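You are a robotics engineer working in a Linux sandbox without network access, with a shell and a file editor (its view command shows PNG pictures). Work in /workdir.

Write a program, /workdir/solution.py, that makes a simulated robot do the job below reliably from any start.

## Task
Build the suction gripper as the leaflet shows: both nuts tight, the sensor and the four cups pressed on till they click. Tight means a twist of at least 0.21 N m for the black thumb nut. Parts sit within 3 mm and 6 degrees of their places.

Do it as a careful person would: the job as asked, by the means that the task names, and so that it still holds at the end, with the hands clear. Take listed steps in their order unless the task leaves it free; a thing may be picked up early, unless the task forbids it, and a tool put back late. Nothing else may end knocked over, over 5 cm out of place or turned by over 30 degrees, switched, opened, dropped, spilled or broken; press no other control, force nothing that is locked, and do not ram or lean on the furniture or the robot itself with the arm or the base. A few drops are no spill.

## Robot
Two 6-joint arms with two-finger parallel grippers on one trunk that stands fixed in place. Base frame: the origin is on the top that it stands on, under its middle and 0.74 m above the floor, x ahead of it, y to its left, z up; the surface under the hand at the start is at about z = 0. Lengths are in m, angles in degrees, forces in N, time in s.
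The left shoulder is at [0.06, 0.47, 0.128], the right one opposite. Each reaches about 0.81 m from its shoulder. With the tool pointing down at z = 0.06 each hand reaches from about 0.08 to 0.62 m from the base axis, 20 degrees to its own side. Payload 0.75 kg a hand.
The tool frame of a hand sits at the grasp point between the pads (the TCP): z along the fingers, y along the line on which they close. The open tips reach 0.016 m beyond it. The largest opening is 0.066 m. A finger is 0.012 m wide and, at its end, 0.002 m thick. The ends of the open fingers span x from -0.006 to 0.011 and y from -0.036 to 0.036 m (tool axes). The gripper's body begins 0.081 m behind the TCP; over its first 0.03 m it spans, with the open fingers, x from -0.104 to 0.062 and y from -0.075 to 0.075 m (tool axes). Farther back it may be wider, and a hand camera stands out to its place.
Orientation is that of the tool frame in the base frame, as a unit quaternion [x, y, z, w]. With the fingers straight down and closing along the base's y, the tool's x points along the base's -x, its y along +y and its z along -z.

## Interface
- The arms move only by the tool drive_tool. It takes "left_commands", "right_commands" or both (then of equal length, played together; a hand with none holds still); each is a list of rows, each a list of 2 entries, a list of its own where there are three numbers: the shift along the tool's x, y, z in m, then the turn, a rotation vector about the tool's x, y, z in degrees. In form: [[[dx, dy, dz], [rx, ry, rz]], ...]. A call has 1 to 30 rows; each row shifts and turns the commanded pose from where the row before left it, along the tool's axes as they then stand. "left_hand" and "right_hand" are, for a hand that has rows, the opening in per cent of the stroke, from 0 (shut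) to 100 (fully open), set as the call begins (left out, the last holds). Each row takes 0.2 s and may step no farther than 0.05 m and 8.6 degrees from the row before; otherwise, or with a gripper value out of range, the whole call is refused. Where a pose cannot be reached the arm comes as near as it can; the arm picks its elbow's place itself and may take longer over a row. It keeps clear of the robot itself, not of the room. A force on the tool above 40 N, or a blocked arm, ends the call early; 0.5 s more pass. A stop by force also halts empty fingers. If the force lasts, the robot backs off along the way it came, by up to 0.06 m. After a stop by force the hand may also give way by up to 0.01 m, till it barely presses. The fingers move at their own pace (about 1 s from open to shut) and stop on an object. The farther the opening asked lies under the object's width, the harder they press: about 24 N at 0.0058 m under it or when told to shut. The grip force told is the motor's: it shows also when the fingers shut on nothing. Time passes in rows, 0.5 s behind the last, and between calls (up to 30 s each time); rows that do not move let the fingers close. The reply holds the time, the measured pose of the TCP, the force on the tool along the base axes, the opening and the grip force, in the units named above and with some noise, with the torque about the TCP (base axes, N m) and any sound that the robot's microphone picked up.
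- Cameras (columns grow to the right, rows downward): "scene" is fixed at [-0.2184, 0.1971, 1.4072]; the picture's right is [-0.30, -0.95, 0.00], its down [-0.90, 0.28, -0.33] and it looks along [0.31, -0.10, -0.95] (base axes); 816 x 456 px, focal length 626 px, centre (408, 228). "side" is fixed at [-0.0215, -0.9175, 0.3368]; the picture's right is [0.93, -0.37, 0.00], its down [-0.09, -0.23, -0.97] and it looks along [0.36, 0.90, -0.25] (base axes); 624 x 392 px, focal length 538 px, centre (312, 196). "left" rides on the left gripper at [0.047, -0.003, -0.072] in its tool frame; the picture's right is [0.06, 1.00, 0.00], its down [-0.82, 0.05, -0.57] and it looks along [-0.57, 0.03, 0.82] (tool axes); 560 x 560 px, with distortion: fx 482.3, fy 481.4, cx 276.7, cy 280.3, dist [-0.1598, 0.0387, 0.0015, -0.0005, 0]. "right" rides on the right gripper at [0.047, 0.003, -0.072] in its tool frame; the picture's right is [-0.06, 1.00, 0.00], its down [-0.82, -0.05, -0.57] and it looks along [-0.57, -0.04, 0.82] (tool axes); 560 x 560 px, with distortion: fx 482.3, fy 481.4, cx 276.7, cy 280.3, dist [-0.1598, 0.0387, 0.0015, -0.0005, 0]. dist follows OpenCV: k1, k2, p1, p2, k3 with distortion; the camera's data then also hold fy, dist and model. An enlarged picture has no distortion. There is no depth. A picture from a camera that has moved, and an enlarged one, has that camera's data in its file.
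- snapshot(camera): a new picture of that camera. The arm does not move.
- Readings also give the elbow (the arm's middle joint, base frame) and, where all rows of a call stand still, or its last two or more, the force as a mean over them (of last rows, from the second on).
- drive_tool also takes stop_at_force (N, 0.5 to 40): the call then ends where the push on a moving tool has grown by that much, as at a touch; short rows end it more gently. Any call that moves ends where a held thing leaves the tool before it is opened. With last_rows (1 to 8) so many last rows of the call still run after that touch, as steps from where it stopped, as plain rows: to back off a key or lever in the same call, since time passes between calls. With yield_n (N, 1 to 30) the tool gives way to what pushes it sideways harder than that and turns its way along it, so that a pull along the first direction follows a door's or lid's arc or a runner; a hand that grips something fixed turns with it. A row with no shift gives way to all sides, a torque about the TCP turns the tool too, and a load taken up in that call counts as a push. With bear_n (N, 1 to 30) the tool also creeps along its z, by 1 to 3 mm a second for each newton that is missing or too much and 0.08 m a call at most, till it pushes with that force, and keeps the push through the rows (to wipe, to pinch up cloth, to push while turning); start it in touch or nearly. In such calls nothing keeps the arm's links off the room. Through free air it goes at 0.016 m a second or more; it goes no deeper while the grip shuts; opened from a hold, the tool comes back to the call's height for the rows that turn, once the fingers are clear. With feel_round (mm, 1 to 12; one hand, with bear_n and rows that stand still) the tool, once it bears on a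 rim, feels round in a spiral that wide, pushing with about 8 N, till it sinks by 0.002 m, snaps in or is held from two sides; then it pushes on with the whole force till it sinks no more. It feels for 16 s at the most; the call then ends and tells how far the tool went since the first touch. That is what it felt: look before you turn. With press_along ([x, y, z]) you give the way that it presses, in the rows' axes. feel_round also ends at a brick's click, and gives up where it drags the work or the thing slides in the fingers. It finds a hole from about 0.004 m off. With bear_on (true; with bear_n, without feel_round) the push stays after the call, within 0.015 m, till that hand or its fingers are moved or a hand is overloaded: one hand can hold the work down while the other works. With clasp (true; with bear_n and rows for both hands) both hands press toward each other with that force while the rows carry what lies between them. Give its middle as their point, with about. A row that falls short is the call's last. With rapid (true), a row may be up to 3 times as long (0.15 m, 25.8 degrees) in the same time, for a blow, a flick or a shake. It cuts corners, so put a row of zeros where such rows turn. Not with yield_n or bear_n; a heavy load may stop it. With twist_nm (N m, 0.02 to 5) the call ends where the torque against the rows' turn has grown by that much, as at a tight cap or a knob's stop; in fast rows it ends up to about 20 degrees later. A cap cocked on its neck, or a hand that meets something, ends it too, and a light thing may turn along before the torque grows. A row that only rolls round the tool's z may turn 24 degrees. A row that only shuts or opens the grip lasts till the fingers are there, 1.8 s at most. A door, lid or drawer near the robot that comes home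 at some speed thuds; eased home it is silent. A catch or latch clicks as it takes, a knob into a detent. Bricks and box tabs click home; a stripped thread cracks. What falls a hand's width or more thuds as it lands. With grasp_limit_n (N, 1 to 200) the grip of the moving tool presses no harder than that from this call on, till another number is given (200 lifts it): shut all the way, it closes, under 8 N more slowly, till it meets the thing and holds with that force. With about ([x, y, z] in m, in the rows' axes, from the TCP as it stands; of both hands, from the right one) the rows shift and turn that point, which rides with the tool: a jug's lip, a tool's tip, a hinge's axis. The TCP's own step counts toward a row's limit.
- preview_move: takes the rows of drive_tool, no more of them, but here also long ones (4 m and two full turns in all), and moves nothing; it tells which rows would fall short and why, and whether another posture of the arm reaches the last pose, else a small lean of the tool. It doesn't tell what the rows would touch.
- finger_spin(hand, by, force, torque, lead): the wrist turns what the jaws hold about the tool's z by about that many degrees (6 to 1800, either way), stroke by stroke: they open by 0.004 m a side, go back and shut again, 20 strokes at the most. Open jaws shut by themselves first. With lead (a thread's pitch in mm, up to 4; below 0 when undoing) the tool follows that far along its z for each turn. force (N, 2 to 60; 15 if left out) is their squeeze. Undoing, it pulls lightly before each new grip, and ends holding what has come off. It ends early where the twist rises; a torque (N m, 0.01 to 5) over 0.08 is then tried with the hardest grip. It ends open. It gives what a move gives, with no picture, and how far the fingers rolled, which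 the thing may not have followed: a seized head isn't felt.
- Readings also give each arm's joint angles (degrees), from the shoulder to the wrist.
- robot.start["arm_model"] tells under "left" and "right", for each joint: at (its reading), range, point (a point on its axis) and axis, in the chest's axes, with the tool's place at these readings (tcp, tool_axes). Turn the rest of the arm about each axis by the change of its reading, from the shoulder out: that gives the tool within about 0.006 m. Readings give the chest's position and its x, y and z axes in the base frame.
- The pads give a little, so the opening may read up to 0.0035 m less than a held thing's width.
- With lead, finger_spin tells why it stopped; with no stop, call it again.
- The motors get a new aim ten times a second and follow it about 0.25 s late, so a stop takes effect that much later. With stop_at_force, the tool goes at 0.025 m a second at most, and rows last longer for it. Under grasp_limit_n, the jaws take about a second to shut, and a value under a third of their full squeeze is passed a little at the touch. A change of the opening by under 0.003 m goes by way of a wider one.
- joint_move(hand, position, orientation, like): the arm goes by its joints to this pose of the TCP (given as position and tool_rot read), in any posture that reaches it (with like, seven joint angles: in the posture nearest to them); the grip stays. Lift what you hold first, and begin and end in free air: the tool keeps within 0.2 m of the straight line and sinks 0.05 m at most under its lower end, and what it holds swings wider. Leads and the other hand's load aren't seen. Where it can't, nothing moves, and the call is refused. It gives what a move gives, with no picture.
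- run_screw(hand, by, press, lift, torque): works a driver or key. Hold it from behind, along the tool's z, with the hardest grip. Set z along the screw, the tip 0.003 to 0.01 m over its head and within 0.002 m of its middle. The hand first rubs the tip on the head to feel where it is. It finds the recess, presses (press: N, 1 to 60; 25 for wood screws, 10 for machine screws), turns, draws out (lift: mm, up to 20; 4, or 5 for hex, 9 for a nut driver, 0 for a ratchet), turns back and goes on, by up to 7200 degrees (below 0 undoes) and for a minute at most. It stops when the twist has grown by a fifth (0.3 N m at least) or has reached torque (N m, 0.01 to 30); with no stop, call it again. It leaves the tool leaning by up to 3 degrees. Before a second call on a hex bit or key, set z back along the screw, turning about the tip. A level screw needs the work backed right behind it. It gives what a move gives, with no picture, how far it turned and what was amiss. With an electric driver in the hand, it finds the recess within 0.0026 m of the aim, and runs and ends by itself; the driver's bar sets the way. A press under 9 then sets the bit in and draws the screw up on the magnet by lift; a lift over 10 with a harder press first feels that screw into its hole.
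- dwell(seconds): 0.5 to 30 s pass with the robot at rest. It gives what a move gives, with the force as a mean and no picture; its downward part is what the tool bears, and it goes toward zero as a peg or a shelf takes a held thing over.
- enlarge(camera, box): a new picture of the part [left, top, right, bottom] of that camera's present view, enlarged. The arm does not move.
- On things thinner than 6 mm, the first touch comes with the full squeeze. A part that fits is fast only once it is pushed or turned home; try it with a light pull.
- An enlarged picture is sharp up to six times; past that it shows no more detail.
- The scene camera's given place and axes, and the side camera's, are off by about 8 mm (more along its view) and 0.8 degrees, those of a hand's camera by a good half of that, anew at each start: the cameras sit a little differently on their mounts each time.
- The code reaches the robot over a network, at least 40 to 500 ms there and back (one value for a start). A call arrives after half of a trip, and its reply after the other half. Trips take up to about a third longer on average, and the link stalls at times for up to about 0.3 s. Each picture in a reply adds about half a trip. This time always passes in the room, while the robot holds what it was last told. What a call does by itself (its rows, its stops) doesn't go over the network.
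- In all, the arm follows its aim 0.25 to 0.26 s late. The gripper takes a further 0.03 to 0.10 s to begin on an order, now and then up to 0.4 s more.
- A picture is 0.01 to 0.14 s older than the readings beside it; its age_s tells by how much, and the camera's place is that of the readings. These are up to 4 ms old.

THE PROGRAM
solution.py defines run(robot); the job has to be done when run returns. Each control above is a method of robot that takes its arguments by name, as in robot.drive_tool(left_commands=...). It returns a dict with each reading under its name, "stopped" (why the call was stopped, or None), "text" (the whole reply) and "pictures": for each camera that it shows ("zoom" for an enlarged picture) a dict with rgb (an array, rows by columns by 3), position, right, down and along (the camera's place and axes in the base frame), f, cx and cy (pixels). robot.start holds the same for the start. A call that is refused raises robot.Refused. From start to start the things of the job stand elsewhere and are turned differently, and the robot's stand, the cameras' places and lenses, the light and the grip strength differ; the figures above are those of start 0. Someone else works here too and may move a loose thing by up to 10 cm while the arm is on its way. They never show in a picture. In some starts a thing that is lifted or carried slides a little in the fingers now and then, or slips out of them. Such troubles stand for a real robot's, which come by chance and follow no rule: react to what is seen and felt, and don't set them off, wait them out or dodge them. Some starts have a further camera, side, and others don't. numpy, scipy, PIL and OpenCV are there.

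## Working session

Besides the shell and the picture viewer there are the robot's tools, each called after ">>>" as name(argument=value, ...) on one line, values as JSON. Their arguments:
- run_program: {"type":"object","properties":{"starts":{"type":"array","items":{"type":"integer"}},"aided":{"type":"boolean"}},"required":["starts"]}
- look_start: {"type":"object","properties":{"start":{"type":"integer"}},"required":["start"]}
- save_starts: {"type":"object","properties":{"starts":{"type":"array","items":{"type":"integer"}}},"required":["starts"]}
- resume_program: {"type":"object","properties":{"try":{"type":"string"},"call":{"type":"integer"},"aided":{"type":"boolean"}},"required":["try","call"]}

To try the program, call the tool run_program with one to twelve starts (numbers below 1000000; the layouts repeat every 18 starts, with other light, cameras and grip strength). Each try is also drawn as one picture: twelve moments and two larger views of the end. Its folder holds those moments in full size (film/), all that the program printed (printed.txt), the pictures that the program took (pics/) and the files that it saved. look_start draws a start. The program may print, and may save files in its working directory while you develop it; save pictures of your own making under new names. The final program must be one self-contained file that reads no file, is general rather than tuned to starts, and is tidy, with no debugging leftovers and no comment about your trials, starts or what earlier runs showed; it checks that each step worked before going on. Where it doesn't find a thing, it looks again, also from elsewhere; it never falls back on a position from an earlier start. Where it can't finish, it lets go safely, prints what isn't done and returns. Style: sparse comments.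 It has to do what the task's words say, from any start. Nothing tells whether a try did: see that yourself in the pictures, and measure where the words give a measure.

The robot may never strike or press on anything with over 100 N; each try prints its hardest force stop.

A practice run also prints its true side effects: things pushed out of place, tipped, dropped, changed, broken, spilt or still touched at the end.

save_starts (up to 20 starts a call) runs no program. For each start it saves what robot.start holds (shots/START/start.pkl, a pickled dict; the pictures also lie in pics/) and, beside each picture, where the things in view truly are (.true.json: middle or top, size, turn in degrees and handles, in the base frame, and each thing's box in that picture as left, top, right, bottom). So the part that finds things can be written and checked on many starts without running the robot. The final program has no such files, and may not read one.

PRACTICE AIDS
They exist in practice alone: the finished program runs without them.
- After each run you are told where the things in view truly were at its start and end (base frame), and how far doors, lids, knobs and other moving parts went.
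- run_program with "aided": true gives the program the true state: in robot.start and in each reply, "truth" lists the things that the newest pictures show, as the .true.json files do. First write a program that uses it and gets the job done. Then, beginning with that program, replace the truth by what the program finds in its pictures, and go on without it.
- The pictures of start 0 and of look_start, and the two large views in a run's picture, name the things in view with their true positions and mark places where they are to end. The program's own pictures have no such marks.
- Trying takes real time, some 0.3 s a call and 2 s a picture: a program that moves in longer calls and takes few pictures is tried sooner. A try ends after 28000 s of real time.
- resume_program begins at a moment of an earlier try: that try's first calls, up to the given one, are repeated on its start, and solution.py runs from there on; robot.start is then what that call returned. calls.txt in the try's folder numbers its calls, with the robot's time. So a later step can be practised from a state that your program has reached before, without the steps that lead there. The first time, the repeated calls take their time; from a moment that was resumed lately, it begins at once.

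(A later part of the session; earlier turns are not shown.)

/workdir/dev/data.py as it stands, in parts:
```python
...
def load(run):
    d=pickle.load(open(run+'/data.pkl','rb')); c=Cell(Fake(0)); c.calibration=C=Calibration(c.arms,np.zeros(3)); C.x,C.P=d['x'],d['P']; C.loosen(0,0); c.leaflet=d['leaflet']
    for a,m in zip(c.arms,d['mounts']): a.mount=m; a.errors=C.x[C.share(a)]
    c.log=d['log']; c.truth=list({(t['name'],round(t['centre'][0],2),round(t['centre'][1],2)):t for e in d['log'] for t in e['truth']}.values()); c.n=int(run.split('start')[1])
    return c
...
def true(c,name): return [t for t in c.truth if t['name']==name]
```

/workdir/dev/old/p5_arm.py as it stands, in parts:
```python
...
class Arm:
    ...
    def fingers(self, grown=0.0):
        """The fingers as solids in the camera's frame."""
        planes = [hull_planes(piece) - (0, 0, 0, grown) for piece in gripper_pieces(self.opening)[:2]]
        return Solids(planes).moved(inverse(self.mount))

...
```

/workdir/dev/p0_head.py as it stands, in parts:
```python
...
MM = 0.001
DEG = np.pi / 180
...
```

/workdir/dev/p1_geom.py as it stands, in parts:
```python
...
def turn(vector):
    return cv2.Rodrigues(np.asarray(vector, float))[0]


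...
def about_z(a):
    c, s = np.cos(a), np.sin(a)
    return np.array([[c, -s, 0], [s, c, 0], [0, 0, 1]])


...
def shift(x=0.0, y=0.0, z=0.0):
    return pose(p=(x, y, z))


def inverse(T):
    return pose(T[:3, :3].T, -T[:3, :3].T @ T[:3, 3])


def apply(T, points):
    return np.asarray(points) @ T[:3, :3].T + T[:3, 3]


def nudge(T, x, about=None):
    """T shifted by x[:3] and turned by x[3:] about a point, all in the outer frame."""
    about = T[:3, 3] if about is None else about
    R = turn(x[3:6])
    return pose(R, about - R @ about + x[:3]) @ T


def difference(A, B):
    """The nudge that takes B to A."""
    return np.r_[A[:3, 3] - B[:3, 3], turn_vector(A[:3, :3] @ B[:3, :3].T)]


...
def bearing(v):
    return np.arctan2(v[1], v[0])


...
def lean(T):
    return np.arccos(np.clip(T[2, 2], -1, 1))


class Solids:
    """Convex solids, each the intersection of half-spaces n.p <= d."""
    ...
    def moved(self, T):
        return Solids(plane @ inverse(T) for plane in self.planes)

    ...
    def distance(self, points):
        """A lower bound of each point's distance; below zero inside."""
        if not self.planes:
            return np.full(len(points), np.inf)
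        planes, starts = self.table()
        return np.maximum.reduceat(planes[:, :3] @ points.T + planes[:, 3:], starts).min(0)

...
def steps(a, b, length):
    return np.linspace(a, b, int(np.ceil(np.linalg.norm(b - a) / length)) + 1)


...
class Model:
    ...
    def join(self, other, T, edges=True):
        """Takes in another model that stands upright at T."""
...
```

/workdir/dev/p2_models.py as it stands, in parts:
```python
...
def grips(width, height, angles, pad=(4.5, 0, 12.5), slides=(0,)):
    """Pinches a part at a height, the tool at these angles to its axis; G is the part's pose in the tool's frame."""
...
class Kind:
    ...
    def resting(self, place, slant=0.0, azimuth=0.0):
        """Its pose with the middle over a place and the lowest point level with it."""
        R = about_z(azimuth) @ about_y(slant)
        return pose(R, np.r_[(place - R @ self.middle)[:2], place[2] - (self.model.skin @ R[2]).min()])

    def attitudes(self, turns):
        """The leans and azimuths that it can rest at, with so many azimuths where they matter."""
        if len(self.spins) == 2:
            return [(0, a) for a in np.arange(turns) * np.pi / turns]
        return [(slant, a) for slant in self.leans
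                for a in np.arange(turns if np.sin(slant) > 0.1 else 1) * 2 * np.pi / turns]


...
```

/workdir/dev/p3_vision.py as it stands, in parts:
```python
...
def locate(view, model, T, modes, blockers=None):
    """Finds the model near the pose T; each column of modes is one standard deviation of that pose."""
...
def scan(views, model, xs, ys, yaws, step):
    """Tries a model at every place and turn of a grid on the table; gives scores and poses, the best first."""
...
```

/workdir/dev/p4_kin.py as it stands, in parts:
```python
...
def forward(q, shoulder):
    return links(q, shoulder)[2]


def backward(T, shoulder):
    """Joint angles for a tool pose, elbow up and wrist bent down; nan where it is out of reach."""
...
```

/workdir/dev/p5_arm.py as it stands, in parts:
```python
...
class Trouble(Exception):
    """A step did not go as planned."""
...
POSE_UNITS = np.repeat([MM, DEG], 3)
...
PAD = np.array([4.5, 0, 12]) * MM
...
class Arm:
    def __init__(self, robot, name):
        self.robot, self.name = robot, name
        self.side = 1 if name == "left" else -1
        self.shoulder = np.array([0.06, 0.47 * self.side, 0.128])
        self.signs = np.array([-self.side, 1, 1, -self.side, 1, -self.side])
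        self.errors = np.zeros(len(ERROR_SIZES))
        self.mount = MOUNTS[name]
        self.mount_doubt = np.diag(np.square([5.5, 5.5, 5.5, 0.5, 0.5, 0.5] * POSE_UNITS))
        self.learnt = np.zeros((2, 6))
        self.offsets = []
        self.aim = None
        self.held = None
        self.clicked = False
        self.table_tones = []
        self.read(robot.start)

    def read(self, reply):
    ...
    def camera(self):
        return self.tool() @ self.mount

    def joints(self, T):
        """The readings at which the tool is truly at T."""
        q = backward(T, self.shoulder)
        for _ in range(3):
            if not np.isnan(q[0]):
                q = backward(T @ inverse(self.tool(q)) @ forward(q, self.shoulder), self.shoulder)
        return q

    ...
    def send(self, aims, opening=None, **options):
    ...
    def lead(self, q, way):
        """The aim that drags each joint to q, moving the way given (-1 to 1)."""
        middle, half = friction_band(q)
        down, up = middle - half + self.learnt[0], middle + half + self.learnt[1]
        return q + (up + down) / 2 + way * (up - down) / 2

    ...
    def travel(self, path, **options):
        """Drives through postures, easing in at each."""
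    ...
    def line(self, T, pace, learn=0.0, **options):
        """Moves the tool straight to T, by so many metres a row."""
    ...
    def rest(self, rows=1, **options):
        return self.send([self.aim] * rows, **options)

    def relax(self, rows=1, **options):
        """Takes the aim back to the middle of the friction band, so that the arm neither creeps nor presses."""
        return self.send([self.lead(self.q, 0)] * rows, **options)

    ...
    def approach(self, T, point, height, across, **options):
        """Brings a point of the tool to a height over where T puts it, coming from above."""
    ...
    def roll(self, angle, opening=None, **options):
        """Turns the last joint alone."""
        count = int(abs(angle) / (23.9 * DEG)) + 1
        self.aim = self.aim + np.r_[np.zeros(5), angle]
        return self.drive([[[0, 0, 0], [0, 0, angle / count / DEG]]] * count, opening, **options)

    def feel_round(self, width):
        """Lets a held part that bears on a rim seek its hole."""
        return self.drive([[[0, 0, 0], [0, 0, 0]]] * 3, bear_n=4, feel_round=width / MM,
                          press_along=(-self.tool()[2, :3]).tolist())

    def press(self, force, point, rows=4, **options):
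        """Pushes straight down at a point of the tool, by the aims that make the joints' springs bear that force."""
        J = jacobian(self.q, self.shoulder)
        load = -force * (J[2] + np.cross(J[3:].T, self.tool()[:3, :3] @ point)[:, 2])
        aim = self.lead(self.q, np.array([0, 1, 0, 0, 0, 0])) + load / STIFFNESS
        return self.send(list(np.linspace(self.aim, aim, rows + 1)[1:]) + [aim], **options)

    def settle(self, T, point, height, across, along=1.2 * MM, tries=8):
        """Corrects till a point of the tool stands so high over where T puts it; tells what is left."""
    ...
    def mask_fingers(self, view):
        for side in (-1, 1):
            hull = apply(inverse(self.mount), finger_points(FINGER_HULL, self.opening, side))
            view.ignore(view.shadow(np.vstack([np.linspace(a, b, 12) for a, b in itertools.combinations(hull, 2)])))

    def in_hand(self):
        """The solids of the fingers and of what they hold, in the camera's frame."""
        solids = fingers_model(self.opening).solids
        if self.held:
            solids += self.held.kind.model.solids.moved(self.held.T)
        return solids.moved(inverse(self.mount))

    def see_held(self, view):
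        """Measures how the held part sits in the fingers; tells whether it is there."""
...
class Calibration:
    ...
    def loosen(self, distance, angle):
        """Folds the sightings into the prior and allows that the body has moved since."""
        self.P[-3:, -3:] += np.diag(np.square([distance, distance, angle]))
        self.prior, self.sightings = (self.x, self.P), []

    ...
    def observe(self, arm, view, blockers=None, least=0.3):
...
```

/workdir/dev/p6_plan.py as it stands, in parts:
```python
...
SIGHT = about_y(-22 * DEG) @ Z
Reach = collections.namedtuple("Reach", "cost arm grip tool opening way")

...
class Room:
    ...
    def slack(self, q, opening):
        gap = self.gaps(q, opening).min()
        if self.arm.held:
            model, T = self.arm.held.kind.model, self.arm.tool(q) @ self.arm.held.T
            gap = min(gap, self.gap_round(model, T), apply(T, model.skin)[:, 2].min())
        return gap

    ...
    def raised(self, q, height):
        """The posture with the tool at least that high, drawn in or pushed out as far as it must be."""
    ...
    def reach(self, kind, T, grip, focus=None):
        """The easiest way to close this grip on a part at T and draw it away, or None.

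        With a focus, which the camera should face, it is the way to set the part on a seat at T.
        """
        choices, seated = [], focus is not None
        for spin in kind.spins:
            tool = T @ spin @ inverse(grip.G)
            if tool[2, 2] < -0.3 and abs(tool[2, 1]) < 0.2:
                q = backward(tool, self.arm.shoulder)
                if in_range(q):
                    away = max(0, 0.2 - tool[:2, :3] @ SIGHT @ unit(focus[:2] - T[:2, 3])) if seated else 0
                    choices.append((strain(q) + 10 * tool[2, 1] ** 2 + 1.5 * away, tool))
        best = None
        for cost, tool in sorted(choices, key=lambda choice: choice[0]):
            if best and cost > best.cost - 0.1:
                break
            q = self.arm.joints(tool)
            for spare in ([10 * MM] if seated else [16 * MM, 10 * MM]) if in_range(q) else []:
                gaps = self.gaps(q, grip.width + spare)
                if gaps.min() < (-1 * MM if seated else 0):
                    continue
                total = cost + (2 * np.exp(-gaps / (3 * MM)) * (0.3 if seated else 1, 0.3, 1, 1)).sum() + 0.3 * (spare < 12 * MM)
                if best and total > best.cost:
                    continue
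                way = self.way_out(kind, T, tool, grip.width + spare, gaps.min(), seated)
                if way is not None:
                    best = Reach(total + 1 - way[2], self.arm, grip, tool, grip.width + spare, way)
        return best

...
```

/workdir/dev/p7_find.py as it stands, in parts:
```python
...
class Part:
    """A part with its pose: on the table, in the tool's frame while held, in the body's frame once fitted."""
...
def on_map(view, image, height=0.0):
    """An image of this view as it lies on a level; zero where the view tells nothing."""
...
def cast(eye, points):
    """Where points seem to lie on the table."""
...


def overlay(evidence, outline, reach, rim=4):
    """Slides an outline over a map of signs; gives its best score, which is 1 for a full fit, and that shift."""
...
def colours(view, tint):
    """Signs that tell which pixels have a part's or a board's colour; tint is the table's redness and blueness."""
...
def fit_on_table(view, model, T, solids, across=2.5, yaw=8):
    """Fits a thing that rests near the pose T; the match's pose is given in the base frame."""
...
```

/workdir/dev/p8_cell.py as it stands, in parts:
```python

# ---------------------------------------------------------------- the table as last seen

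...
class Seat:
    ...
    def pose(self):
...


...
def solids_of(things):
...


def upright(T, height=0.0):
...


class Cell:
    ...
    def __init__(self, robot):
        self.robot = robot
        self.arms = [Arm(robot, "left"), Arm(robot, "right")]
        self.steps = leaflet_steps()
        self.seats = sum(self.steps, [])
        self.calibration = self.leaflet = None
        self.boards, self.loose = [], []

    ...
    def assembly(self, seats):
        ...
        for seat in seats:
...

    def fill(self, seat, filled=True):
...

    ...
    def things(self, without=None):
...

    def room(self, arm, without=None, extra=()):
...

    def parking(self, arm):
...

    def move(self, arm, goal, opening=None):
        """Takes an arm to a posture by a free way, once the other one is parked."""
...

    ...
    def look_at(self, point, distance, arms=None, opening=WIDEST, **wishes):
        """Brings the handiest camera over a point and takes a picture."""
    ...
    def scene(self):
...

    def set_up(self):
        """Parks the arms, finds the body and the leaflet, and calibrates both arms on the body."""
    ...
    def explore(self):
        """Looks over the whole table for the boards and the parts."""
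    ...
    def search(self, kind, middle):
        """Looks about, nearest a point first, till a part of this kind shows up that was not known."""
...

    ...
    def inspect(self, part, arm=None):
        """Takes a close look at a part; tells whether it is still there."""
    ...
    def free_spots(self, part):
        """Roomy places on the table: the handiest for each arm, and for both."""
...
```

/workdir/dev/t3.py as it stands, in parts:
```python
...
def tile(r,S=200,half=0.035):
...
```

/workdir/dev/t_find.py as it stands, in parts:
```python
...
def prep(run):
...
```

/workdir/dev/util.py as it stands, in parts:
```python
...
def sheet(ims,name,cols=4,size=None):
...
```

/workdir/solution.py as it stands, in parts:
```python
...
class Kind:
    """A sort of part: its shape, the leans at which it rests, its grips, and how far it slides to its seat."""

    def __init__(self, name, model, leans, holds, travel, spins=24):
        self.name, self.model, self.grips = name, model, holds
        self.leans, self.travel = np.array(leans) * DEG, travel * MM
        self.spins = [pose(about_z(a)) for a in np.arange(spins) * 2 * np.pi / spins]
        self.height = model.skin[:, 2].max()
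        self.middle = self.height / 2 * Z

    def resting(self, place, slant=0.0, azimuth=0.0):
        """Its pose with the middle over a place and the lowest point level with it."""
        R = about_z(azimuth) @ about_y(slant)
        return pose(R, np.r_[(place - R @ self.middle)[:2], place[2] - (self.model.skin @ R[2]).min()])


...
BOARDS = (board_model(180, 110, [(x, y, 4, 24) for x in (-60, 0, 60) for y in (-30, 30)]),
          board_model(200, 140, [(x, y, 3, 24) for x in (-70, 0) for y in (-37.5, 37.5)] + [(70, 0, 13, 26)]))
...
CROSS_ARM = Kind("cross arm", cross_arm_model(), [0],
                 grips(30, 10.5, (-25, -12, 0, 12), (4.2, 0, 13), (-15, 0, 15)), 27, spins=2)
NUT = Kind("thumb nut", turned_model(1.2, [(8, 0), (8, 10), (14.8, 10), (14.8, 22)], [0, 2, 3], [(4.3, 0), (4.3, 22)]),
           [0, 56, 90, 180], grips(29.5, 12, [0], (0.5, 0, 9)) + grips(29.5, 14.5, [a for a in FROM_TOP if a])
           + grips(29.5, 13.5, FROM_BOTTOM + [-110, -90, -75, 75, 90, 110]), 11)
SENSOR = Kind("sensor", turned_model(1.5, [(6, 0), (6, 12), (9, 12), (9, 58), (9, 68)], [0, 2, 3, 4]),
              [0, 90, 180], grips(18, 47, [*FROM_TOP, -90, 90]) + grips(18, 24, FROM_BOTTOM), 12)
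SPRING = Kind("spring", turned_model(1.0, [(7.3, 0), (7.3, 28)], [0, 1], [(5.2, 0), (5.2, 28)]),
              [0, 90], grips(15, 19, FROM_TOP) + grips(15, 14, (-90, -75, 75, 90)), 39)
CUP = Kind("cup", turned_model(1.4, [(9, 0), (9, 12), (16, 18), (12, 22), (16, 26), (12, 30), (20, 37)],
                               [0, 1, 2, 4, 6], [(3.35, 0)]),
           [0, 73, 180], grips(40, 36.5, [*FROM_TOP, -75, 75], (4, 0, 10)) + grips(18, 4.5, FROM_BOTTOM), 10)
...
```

```bash
cd /workdir/dev; python3 - <<'E'
s=open('p6_plan.py').read()
s=s.replace('"cost arm grip tool opening way"','"cost arm grip spin tool opening way"')
s=s.replace("+ 1.5 * away, tool))","+ 1.5 * away, spin, tool))").replace("for cost, tool in sorted(choices, key=lambda choice: choice[0]):\n            if best and","for cost, spin, tool in sorted(choices, key=lambda choice: choice[0]):\n            if best and")
s=s.replace("Reach(total + 1 - way[2], self.arm, grip, tool,","Reach(total + 1 - way[2], self.arm, grip, spin, tool,")
open('p6_plan.py','w').write(s)
E
cat > p9_job.py <<'E'


# ---------------------------------------------------------------- the job

RELAY_COST = 2.5
CLEAR = 40 * MM
TIGHT = 0.36
FINGERTIP = (4.6, 0, 17)


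def prices(reaches):
    return np.array([reach.cost + reach.grip.cost / 2 if reach else np.inf for reach in reaches])


def cheapest(reaches, what):
    if not any(reaches):
        raise Trouble("no way to reach " + what)
    return reaches[prices(reaches).argmin()]


class Job(Cell):
    def build(self):
        self.set_up()
        self.explore()
        for step in self.steps:
            while not all(seat.done for seat in step):
                stock = [part.middle() for part in self.loose if part.kind is step[0].kind] or [np.zeros(3)]
                self.complete(max((seat for seat in step if not seat.done),
                                  key=lambda seat: np.linalg.norm(self.place(seat)[:3, 3] - np.mean(stock, 0))))

    def complete(self, seat):
        for attempt in range(8):
            try:
                if attempt:
                    self.recover(seat)
                if not seat.filled:
                    self.fit(self.fetch(seat), seat)
                    self.review(seat)
                if seat.kind is NUT:
                    self.screw_down(seat)
                elif seat.kind in (SENSOR, CUP) and not seat.done:
                    self.push_home(seat)
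                seat.done = True
                return
            except (Trouble, self.robot.Refused) as trouble:
                reason = trouble
        raise Trouble("%s: %s" % (seat.kind.name, reason))

    def place(self, seat):
        return self.body() @ seat.pose()

    def reaches(self, kind, T, grips, without=None, focus=None, arms=None):
        rooms = [self.room(arm, without) for arm in arms or self.arms]
        return [room.reach(kind, T, grip, focus) for room in rooms for grip in grips]

    def plan(self, seat, parts):
        """Chooses a part and a way to take it; also tells how to set it down, if it cannot go straight to the seat."""
        kind = seat.kind
        ends = prices(self.reaches(kind, self.place(seat), kind.grips, focus=self.body()[:3, 3]))
        ends += [(2 * grip.angle / np.pi) ** 2 if kind is not NUT or grip is kind.grips[0] else np.inf
                 for grip in kind.grips] * 2
        picks = [self.reaches(kind, part.T, kind.grips, part) for part in parts]
        taking = np.array([prices(pick) for pick in picks])
        part = parts[taking.min(1).argmin()]
        stops, risks, onward, via = [], [], ends, np.full((1, len(ends)), np.inf)
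        for slant in kind.leans[kind.leans < 2]:
            if (taking + onward).min() < taking.min() + ends.min() + RELAY_COST * (1 + (slant > 0)) + 0.5:
                break
            for spot, attitude in itertools.product(self.free_spots(part), kind.attitudes(8)):
                if attitude[0] == slant:
                    stops.append(self.reaches(kind, kind.resting(spot, *attitude), kind.grips))
                    risks.append(RELAY_COST + 1.5 * (slant > 0))
            table = np.array([prices(stop) for stop in stops]).reshape(-1, len(ends))
            for _ in range(3 * bool(stops)):
                via = table + ((table + onward).min(1) + risks)[:, None]
                onward = np.minimum(ends, via.min(0))
        index, hold = np.unravel_index((taking + onward).argmin(), taking.shape)
        if not np.isfinite(taking[index, hold] + onward[hold]):
            return parts[index], None, None
        return parts[index], picks[index][hold], stops[via[:, hold].argmin()][hold] if onward[hold] < ends[hold] else None

    def fetch(self, seat):
        """Gets a part into a hand that can take it to the seat, by way of the table if need be."""
        kind = seat.kind
        for _ in range(12):
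            parts = [part for part in self.loose if part.kind is kind]
            if not parts:
                self.search(kind, self.last_place)
                continue
            part, pick, _ = self.plan(seat, parts)
            self.last_place = part.middle()
            if not self.inspect(part, pick and pick.arm) or part.kind is not kind:
                continue
            _, pick, drop = self.plan(seat, [part])
            if not pick:
                self.make_room(part)
            elif self.grasp(part, pick):
                if not drop:
                    return pick.arm
                self.put(drop)
        raise Trouble("could not get hold of one")

    def make_room(self, part):
        """Sets aside the nearest part that can be taken."""
        for other in sorted(self.loose, key=lambda other: other.gap(part.middle())):
            if other is not part and other.gap(part.middle()) < 0.09 and self.inspect(other):
                picks = self.reaches(other.kind, other.T, other.kind.grips, other)
                if any(picks):
                    pick = cheapest(picks, "it")
                    if self.grasp(other, pick):
                        self.set_aside(pick.arm)
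                    return
        raise Trouble("no room to take it")

    def grasp(self, part, reach):
        """Takes a part up; tells False if it is no longer where it was seen."""
        arm, kind, point = reach.arm, part.kind, reach.grip.point
        self.move(arm, arm.joints(shift(*CLEAR * reach.way) @ reach.tool), reach.opening)
        view = arm.view()
        arm.mask_fingers(view)
        match = fit_on_table(view, kind.model, part.T @ reach.spin, solids_of(self.things(part)), 3, 4)
        if match.support < 0.3 or match.x @ match.x > 20:
            return False
        tool = match.T @ inverse(reach.grip.G)
        if reach.way[2] > 0.99:
            arm.approach(tool, point, 20 * MM, 1.5 * MM)
        else:
            arm.line(shift(*22 * MM * reach.way) @ tool, 6 * MM)
            arm.settle(shift(*22 * MM * reach.way) @ tool, point, 0, 1.5 * MM)
        arm.stroke(tool, point, 1.5 * MM * reach.way, 3 * MM, learn=0.5)
        arm.settle(tool, point, 0, 1 * MM, tries=4)
        arm.relax(3, opening=0, grasp_limit_n=200)
        if not -4.5 * MM < arm.opening - reach.grip.width < 2 * MM:
            self.let_go(arm, reach.opening, reach.way)
            raise Trouble("the fingers did not close on it")
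        self.loose.remove(part)
        arm.held, arm.grip = Part(kind, inverse(arm.tool()) @ match.T), reach.grip
        self.draw_back(arm, reach.way)
        self.check_hold(arm, arm.view())
        return True

    def draw_back(self, arm, way=Z, length=CLEAR):
        if way[2] > 0.99:
            arm.stroke(arm.tool(), PAD, length * way, 4 * MM)
        else:
            arm.line(shift(*length * way) @ arm.tool(), 4 * MM)

    def let_go(self, arm, opening, way=Z):
        arm.relax(2)
        arm.rest(2, opening=opening)
        arm.held = None
        self.draw_back(arm, way)

    def check_hold(self, arm, view):
        if arm.opening < arm.grip.width / 3:
            arm.held = None
            raise Trouble("it has slipped out")
        if not arm.see_held(view):
            raise Trouble("it has shifted in the fingers")

    def put(self, reach):
        """Sets the held part on the table."""
        arm, kind, T = reach.arm, reach.arm.held.kind, reach.tool @ reach.grip.G
        self.move(arm, arm.joints(shift(*CLEAR * reach.way) @ reach.tool))
        arm.see_held(arm.view())
        tool = T @ inverse(arm.held.T)
        arm.approach(tool, PAD, 6 * MM, 2.5 * MM)
        arm.stroke(tool, PAD, -1.5 * MM * Z, 1.5 * MM)
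        self.last_place = T[:3, 3]
        self.loose.append(Part(kind, T))
        self.let_go(arm, reach.opening, reach.way)

    def set_aside(self, arm):
        kind, grip = arm.held.kind, arm.grip._replace(G=arm.held.T)
        spots = self.free_spots(Part(kind, arm.tool() @ grip.G))
        for slant in kind.leans:
            drops = [drop for spot in spots for attitude in kind.attitudes(8) if attitude[0] == slant
                     for drop in self.reaches(kind, kind.resting(spot, *attitude), [grip], arms=[arm])]
            if any(drops):
                return self.put(cheapest(drops, "the table"))
        raise Trouble("no place to set it down")

    def sight(self, arm, seat):
        """Measures the held part and the seat in one picture; gives the seat's pose, or None."""
        view = arm.view()
        self.check_hold(arm, view)
        arm.mask_fingers(view)
        match = self.calibration.observe(arm, view, arm.in_hand())
        return arm.camera() @ match.T @ seat.pose() if match.good else None

    def fit(self, arm, seat):
        """Takes the held part to its seat, slides it on, and presses it if it is one that clicks."""
        kind = seat.kind
        reach = cheapest(self.reaches(kind, self.place(seat), [arm.grip._replace(G=arm.held.T)],
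                                      focus=self.body()[:3, 3], arms=[arm]), "its seat")
        over = arm.joints(shift(z=kind.travel + 25 * MM) @ reach.tool)
        self.move(arm, self.room(arm).raised(over, reach.tool[2, 3] + 0.15 - seat.pose()[2, 3]))
        self.last_place = self.place(seat)[:3, 3]
        T = self.sight(arm, seat)
        if T is None:
            raise Trouble("the body is not where it was")

        def goal():
            return T @ reach.spin @ inverse(arm.held.T)

        def foot():
            return (arm.held.T @ inverse(reach.spin))[:3, 3]

        def miss():
            return apply(arm.tool(), foot()) - T[:3, 3]

        def entered():
            return miss()[2] < kind.travel - 2 * MM and np.hypot(*miss()[:2]) < 3.5 * MM

        arm.clicked = False
        for attempt in range(5):
            arm.approach(goal(), foot(), kind.travel + 14 * MM, 2.5 * MM)
            seen = self.sight(arm, seat)
            T = T if seen is None else seen
            arm.stroke(goal(), foot(), (kind.travel + 4 * MM) * Z, learn=0.5)
            arm.settle(goal(), foot(), kind.travel + 4 * MM, 0.55 * MM)
            arm.stroke(goal(), foot(), (kind.travel - 6 * MM) * Z, 1.5 * MM)
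            if not entered() and attempt:
                arm.feel_round(4 * MM)
                arm.see_held(arm.view())
            if entered() or arm.clicked:
                break
            self.draw_back(arm, length=18 * MM)
        else:
            raise Trouble("it does not go on")
        if kind is not NUT:
            arm.stroke(goal(), foot(), (1 if kind is SPRING else -2) * MM * Z, 2 * MM)
        if kind is CROSS_ARM:
            for angle in (2, -2, 3.5, -3.5):
                if miss()[2] > 2.5 * MM:
                    arm.stroke(nudge(goal(), np.r_[0, 0, 0, Z * angle * DEG], T[:3, 3]), foot(), -2 * MM * Z)
        if kind in (SENSOR, CUP):
            seat.done = self.press_till_click(arm, foot(), (6, 9, 11.5, 14))
        self.fill(seat)
        self.let_go(arm, reach.opening)

    def press_till_click(self, arm, point, forces):
        for force in forces:
            if not arm.clicked:
                arm.press(force, point)
        return arm.clicked

    def push_home(self, seat):
        """Presses on a part's top with the shut fingers."""
        pokes = grips(0, seat.kind.height / MM, range(-40, 41, 10), FINGERTIP)
        reach = cheapest(self.reaches(seat.kind, shift(z=4 * MM) @ self.place(seat), pokes, focus=self.body()[:3, 3]), "its top")
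        arm, point = reach.arm, reach.grip.point
        self.move(arm, arm.joints(shift(z=30 * MM) @ reach.tool), 0)
        view = arm.view()
        arm.mask_fingers(view)
        self.calibration.observe(arm, view)
        tool = self.place(seat) @ reach.spin @ inverse(reach.grip.G)
        arm.approach(tool, point, 4 * MM, 1 * MM)
        arm.stroke(tool, point, -3 * MM * Z)
        arm.clicked = False
        clicked = self.press_till_click(arm, point, (5, 8, 11, 14, 17, 20))
        self.let_go(arm, 0)
        if not clicked:
            raise Trouble("no click")

    def measure(self, seat, view, body, lift=0.0):
        """The pose of a seat's part in the body's frame, if it shows there; body is the body's pose in the view."""
        others = self.assembly(other for other in self.seats if other.filled and other is not seat)
        T = body @ shift(z=lift) @ seat.pose()
        modes = np.kron(np.eye(2), T[:3, :3]) * (0.8, 0.8, 3, 1.5, 1.5, 2) * POSE_UNITS
        match = locate(view, seat.kind.model, T, modes, others.solids.moved(body))
        return inverse(body) @ match.T if match.support > 0.27 else None

    def review(self, seat, lift=None):
        """Checks by a picture that a part sits in its seat; a nut may stand so much higher."""
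        lift = 7.4 * MM * (seat.kind is NUT) if lift is None else lift
        for swing in (0, 60, -60):
            middle = apply(self.place(seat), seat.kind.middle)
            arm = min(self.arms, key=lambda arm: np.linalg.norm(middle - arm.shoulder))
            arm, view = self.look_at(middle, 0.2, [arm], azimuth=bearing(middle - arm.shoulder) + swing * DEG, tilt=18 * DEG)
            arm.mask_fingers(view)
            body = self.calibration.observe(arm, view)
            T = self.measure(seat, view, body.T, lift) if body.good else None
            if T is not None:
                miss = np.abs(difference(T, shift(z=lift) @ seat.pose()))
                if (miss < (2.5, 2.5, 3, 6, 6, 6) * POSE_UNITS).all():
                    if seat.kind is CROSS_ARM:
                        seat.offset = upright(T, seat.offset[2, 3])
                        self.fill(seat)
                    return
        self.fill(seat, False)
        seat.done = False
        raise Trouble("it is not in its seat")

    def centre_on(self, arm, T, point, height):
        """Finds the nut near T and brings a point of the upright tool onto its axis; gives the nut's pose."""
        view = arm.view()
        arm.mask_fingers(view)
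        match = fit_on_table(view, NUT.model, T, Solids(), 1.5, 0.1)
        if match.support < 0.3:
            raise Trouble("the nut is out of sight")
        T = shift(*match.T[:3, 3])
        R = turn(np.cross(arm.tool()[:3, 2], -Z)) @ arm.tool()[:3, :3]
        tool = pose(R, T[:3, 3] + height * Z - R @ point)
        if arm.tool()[2, 3] > tool[2, 3] + 10 * MM:
            arm.approach(tool, point, 2 * MM, 1 * MM)
        elif np.linalg.norm(difference(tool, arm.tool())[3:]) > 1.2 * DEG:
            arm.stroke(tool, point)
        arm.settle(tool, point, 0, 0.8 * MM, 1.5 * MM, tries=3)
        return T

    def screw_down(self, seat):
        """Spins a nut down stroke by stroke, then tightens it with the hardest grip."""
        T = shift(z=7.4 * MM) @ self.place(seat)
        self.fill(seat, False)
        reaches = self.reaches(NUT, T, NUT.grips[:1], focus=self.body()[:3, 3])
        self.fill(seat)
        reach = cheapest(reaches, "the nut")
        arm, axis, loose = reach.arm, np.array([0, 0, 11 * MM]), 42 * MM
        self.move(arm, np.r_[arm.joints(shift(z=25 * MM) @ reach.tool)[:5], -150 * DEG], loose)
        self.calibration.loosen(4 * MM, 4 * DEG)
        bottom = self.place(seat)[2, 3]
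        for stroke in range(16):
            T = self.centre_on(arm, T, axis, 10 * MM)
            sink = np.array([0, 1, 0, 0, 0, 0])
            arm.send([arm.lead(arm.q + sink * 0.25 * DEG * (T[2, 3] > bottom + 6.4 * MM), sink)] * 4,
                     opening=0, grasp_limit_n=8)
            stopped = arm.roll(150 * DEG - arm.aim[5], twist_nm=0.15)["stopped"]
            snug = stopped and T[2, 3] < bottom + 3.5 * MM
            if stopped and not snug:
                arm.roll(max(-150 * DEG - arm.aim[5], -120 * DEG))
            arm.relax(2, opening=loose)
            arm.roll((-30 if snug else -150) * DEG - arm.aim[5])
            if snug:
                break
        else:
            raise Trouble("the nut does not run down")
        T = self.centre_on(arm, T, PAD, 12 * MM)
        arm.relax(3, opening=0, grasp_limit_n=200)
        for _ in range(30):
            aim = forward(arm.aim, arm.shoulder) @ nudge(np.eye(4), np.r_[0, 0, 0, Z * 1.2 * DEG], PAD)
            arm.send([backward(aim, arm.shoulder)] * 3)
            if abs(arm.twist) > TIGHT:
                break
        twist = abs(arm.twist)
        self.let_go(arm, loose)
        if twist < TIGHT:
            raise Trouble("the nut is not tight")
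        self.review(seat, 0)
        self.review(min(self.steps[0], key=lambda arm_seat: abs(arm_seat.offset[0, 3] - seat.offset[0, 3])))

    def recover(self, seat):
        """Gets the hands clear and empty, and makes sure where the body stands."""
        for arm in self.arms:
            arm.relax(1)
            if arm.held and arm.opening < arm.grip.width / 3:
                arm.held = None
            if self.room(arm).slack(arm.q, arm.opening) < 10 * MM:
                self.draw_back(arm)
            if arm.held:
                self.set_aside(arm)
        self.find_body()

    def find_body(self):
        for attempt in range(4):
            if attempt:
                for arm in self.arms:
                    self.travel(arm, self.parking(arm))
                x, y, yaw = self.calibration.x[-3:]
                seen = scan([self.scene()], self.calibration.model, (x - 0.13, x + 0.13), (y - 0.13, y + 0.13),
                            yaw + np.arange(-90, 90, 4) * DEG, 4 * MM)[0][1]
                self.calibration.x[-3:] = *seen[:2, 3], bearing(seen[:3, 0])
            self.calibration.loosen(*((18 * MM, 3 * DEG) if attempt else (5 * MM, 4 * DEG)))
            arm, view = self.look_at(self.body()[:3, 3] + 0.08 * Z, 0.25, tilt=8 * attempt * DEG)
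            arm.mask_fingers(view)
            if self.calibration.observe(arm, view).good:
                return
        raise Trouble("the body is not to be found")

    def finish(self):
        """Leaves the hands empty and clear, and tells what is not done."""
        for arm in self.arms:
            try:
                if arm.held:
                    self.draw_back(arm)
                    self.set_aside(arm)
                self.travel(arm, self.parking(arm))
            except (Trouble, self.robot.Refused) as trouble:
                print("The %s hand is not parked: %s" % (arm.name, trouble))
        left = collections.Counter(seat.kind.name for seat in self.seats if not seat.done)
        print("Not done: " + ", ".join("%d x %s" % (n, name) for name, n in left.items()) if left else "Done.")


def run(robot):
    job = Job(robot)
    try:
        job.build()
    except (Trouble, robot.Refused) as trouble:
        print("Stopped:", trouble)
    job.finish()
E
sed -i 's/        self.boards, self.loose = \[\], \[\]/        self.boards, self.loose = [], []\n        self.last_place = np.array([0.3, 0, 0])/' p8_cell.py
sed -i 's/        self.held = None\n//; s/^        self.held = None$/        self.held = self.grip = None/' p5_arm.py
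cat /tmp/parts.txt
```

```text
sweep cross arm ok 57 lean 0 miss 2 fp 0 sup [0.56 0.63 0.7 ]  sc [0.39 0.72 0.88] 
sweep cup ok 96 lean 0 miss 0 fp 1 sup [0.58 0.64 0.75] [0.62 0.62 0.62] sc [0.57 0.85 0.91] [0.41 0.41 0.41]
sweep sensor ok 26 lean 0 miss 0 fp 0 sup [0.45 0.54 0.66]  sc [0.46 0.86 0.92] 
sweep thumb nut ok 47 lean 0 miss 0 fp 0 sup [0.43 0.6  0.67]  sc [0.55 0.75 0.88] 
sweep spring ok 100 lean 6 miss 1 fp 19 sup [0.35 0.49 0.64] [0.32 0.38 0.44] sc [0.45 0.65 0.77] [0.44 0.5  0.72]
near cross arm ok 46 lean 0 miss 0 fp 0 sup [0.52 0.59 0.71]  sc [0.42 0.69 0.81] 
near cup ok 80 lean 0 miss 0 fp 0 sup [0.58 0.66 0.77]  sc [0.53 0.91 0.94] 
near sensor ok 14 lean 0 miss 1 fp 1 sup [0.45 0.55 0.62] [0.3 0.3 0.3] sc [0.7  0.91 0.94] [0.58 0.58 0.58]
near thumb nut ok 44 lean 1 miss 1 fp 0 sup [0.48 0.57 0.63]  sc [0.5  0.8  0.87] 
near spring ok 87 lean 1 miss 0 fp 4 sup [0.35 0.46 0.58] [0.31 0.32 0.35] sc [0.52 0.69 0.8 ] [0.34 0.45 0.62]
time 2.3881276175140185

real	5m22.217s
user	9m47.946s
sys	0m7.070s
```

View /workdir/pics/a.png

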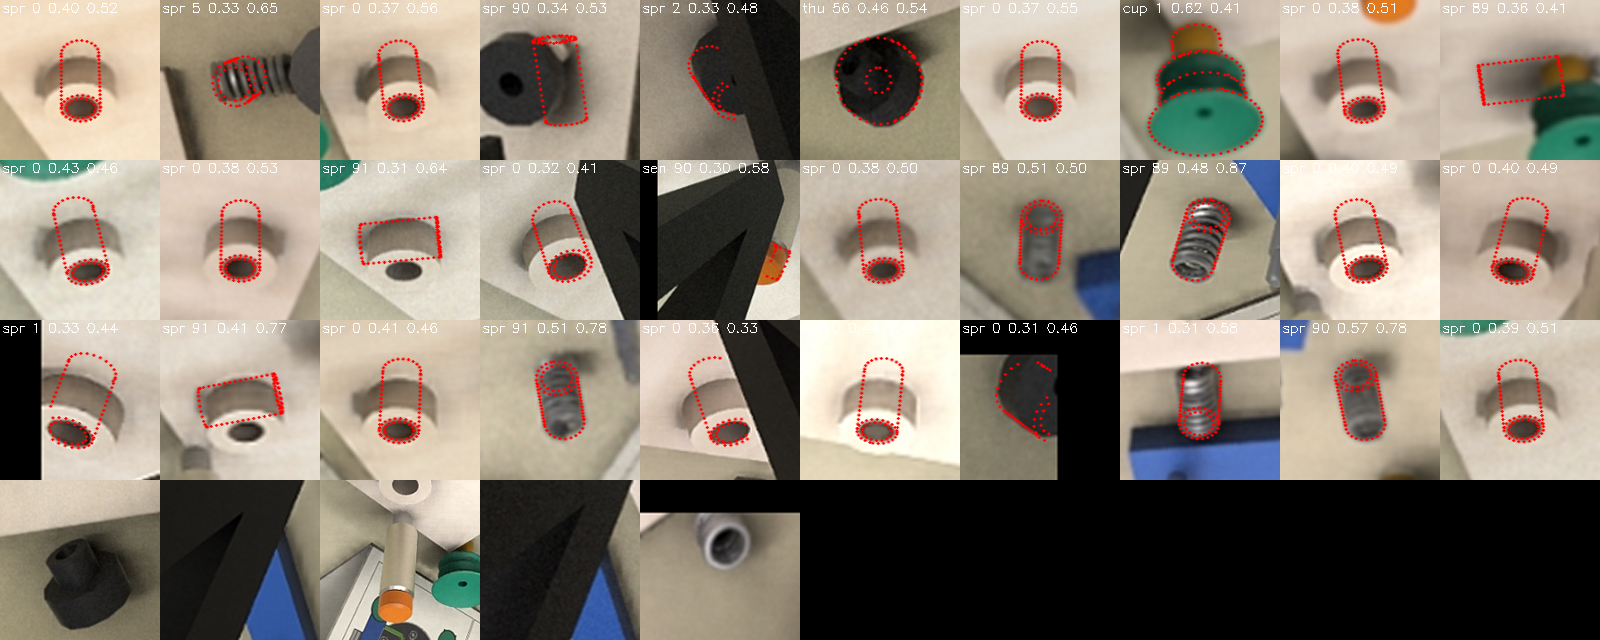

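```bash
cd /workdir/dev; cat > t5.py <<'E'
from t3 import *
for r in [r for r in rows if r['kind']=='spring' and not r['t']][:8]:
    c=load(r['run']); t=true(c,'cup board')[0]; B=pose(about_z((t['yaw']+90)*DEG),np.r_[t['centre'][:2],0]+r['off']); print(apply(inverse(B),r['T'][:3,3])/MM,round(lean(r['T'])/DEG),BOARDS[1].solids.distance(apply(inverse(B)@r['T'],SPRING.model.skin)).min()/MM)
ims=[]
for r in [r for r in rows if r['kind']=='thumb nut' and r['t'] and r['t']['tilt']==90]:
    print(r['tag'],r['t']['yaw'],r['t']['centre'],r['t']['foot_top_z'],'T' in r and (round(lean(r['T'])/DEG),round(bearing(r['T'][:3,2])/DEG),round(r['support'],2),round(r['score'],2)))
    if 'miss' in r or lean(r['T'])<1.2:
        c=prep(r['run']); v=c.views[r['i']][1]
        res=[(fit_on_table(v,NUT.model,NUT.resting(np.r_[r['t']['centre'][:2],0]+r['off'],sl,az),Solids()),sl,az) for sl,az in NUT.attitudes(12)]
        res.sort(key=lambda x:-x[0].score); print([(round(m.support,2),round(sl/DEG),round(az/DEG)) for m,sl,az in res[:4]])
        ev=on_map(v,colours(v,c.tint[c.views[r['i']][0]['arm']])['dark']); print([round(overlay(ev,cast(v.camera[:3,3],apply(NUT.resting(np.r_[r['t']['centre'][:2],0]+r['off'],sl,az),NUT.patch)),0.013)[0],2) for sl,az in NUT.attitudes(12)])
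        ims.append(tile({**r,'T':res[0][0].T,'support':0,'score':0})); s=colours(v,c.tint[c.views[r['i']][0]['arm']])['dark']; ims.append(cv2.resize(np.dstack([(s>0)*255]*3).astype(np.uint8),(200,200)))
sheet(ims,'a',4)
E
python3 t5.py
```

```text
[ 57.97 -15.23  11.03] 0 -0.9959500893496966
[ 58.98 -16.79  11.44] 0 -0.6169794926040236
[-19.01 629.26  19.33] 90 550.0220228785131
[-34.35 610.14  12.24] 2 532.2673205855885
[ 62.06 -14.88  11.63] 0 -2.7276775642960174
[ 65.01 -14.49  10.88] 0 -3.728564948165246
[41.38 26.18 19.04] 89 -0.10752147801107448
[ 63.48 -12.58  11.17] 0 -4.960425193488354
sweep -87.0 [0.432, 0.289, 0.014] [-0.006, 0.033] (90, 6, np.float64(0.42), 0.61)
sweep -87.0 [0.432, 0.289, 0.014] [-0.006, 0.033] (89, 3, np.float64(0.41), 0.6)
sweep -87.0 [0.432, 0.289, 0.014] [-0.006, 0.033] (90, 2, np.float64(0.45), 0.69)
near -87.0 [0.432, 0.289, 0.014] [-0.006, 0.033] False
[(np.float64(0.48), 90, 0), (np.float64(0.3), 56, 120), (np.float64(0.25), 56, 240), (np.float64(0.22), 90, 120)]
[0.76, 0.77, 0.83, 0.77, 0.77, 0.77, 0.76, 0.75, 0.79, 0.81, 0.78, 0.74, 0.74, 0.79, 0.8, 0.75, 0.75, 0.83, 0.79, 0.74, 0.77, 0.84, 0.82, 0.74, 0.76, 0.84]
near -87.0 [0.432, 0.289, 0.014] [-0.006, 0.033] (56, 151, np.float64(0.46), 0.54)
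[(np.float64(0.51), 56, 120), (np.float64(0.45), 90, 0), (np.float64(0.45), 90, 30), (np.float64(0.41), 90, 150)]
[0.53, 0.55, 0.54, 0.55, 0.52, 0.5, 0.56, 0.5, 0.53, 0.55, 0.6, 0.55, 0.55, 0.52, 0.54, 0.61, 0.56, 0.52, 0.53, 0.54, 0.56, 0.57, 0.52, 0.5, 0.5, 0.57]
```

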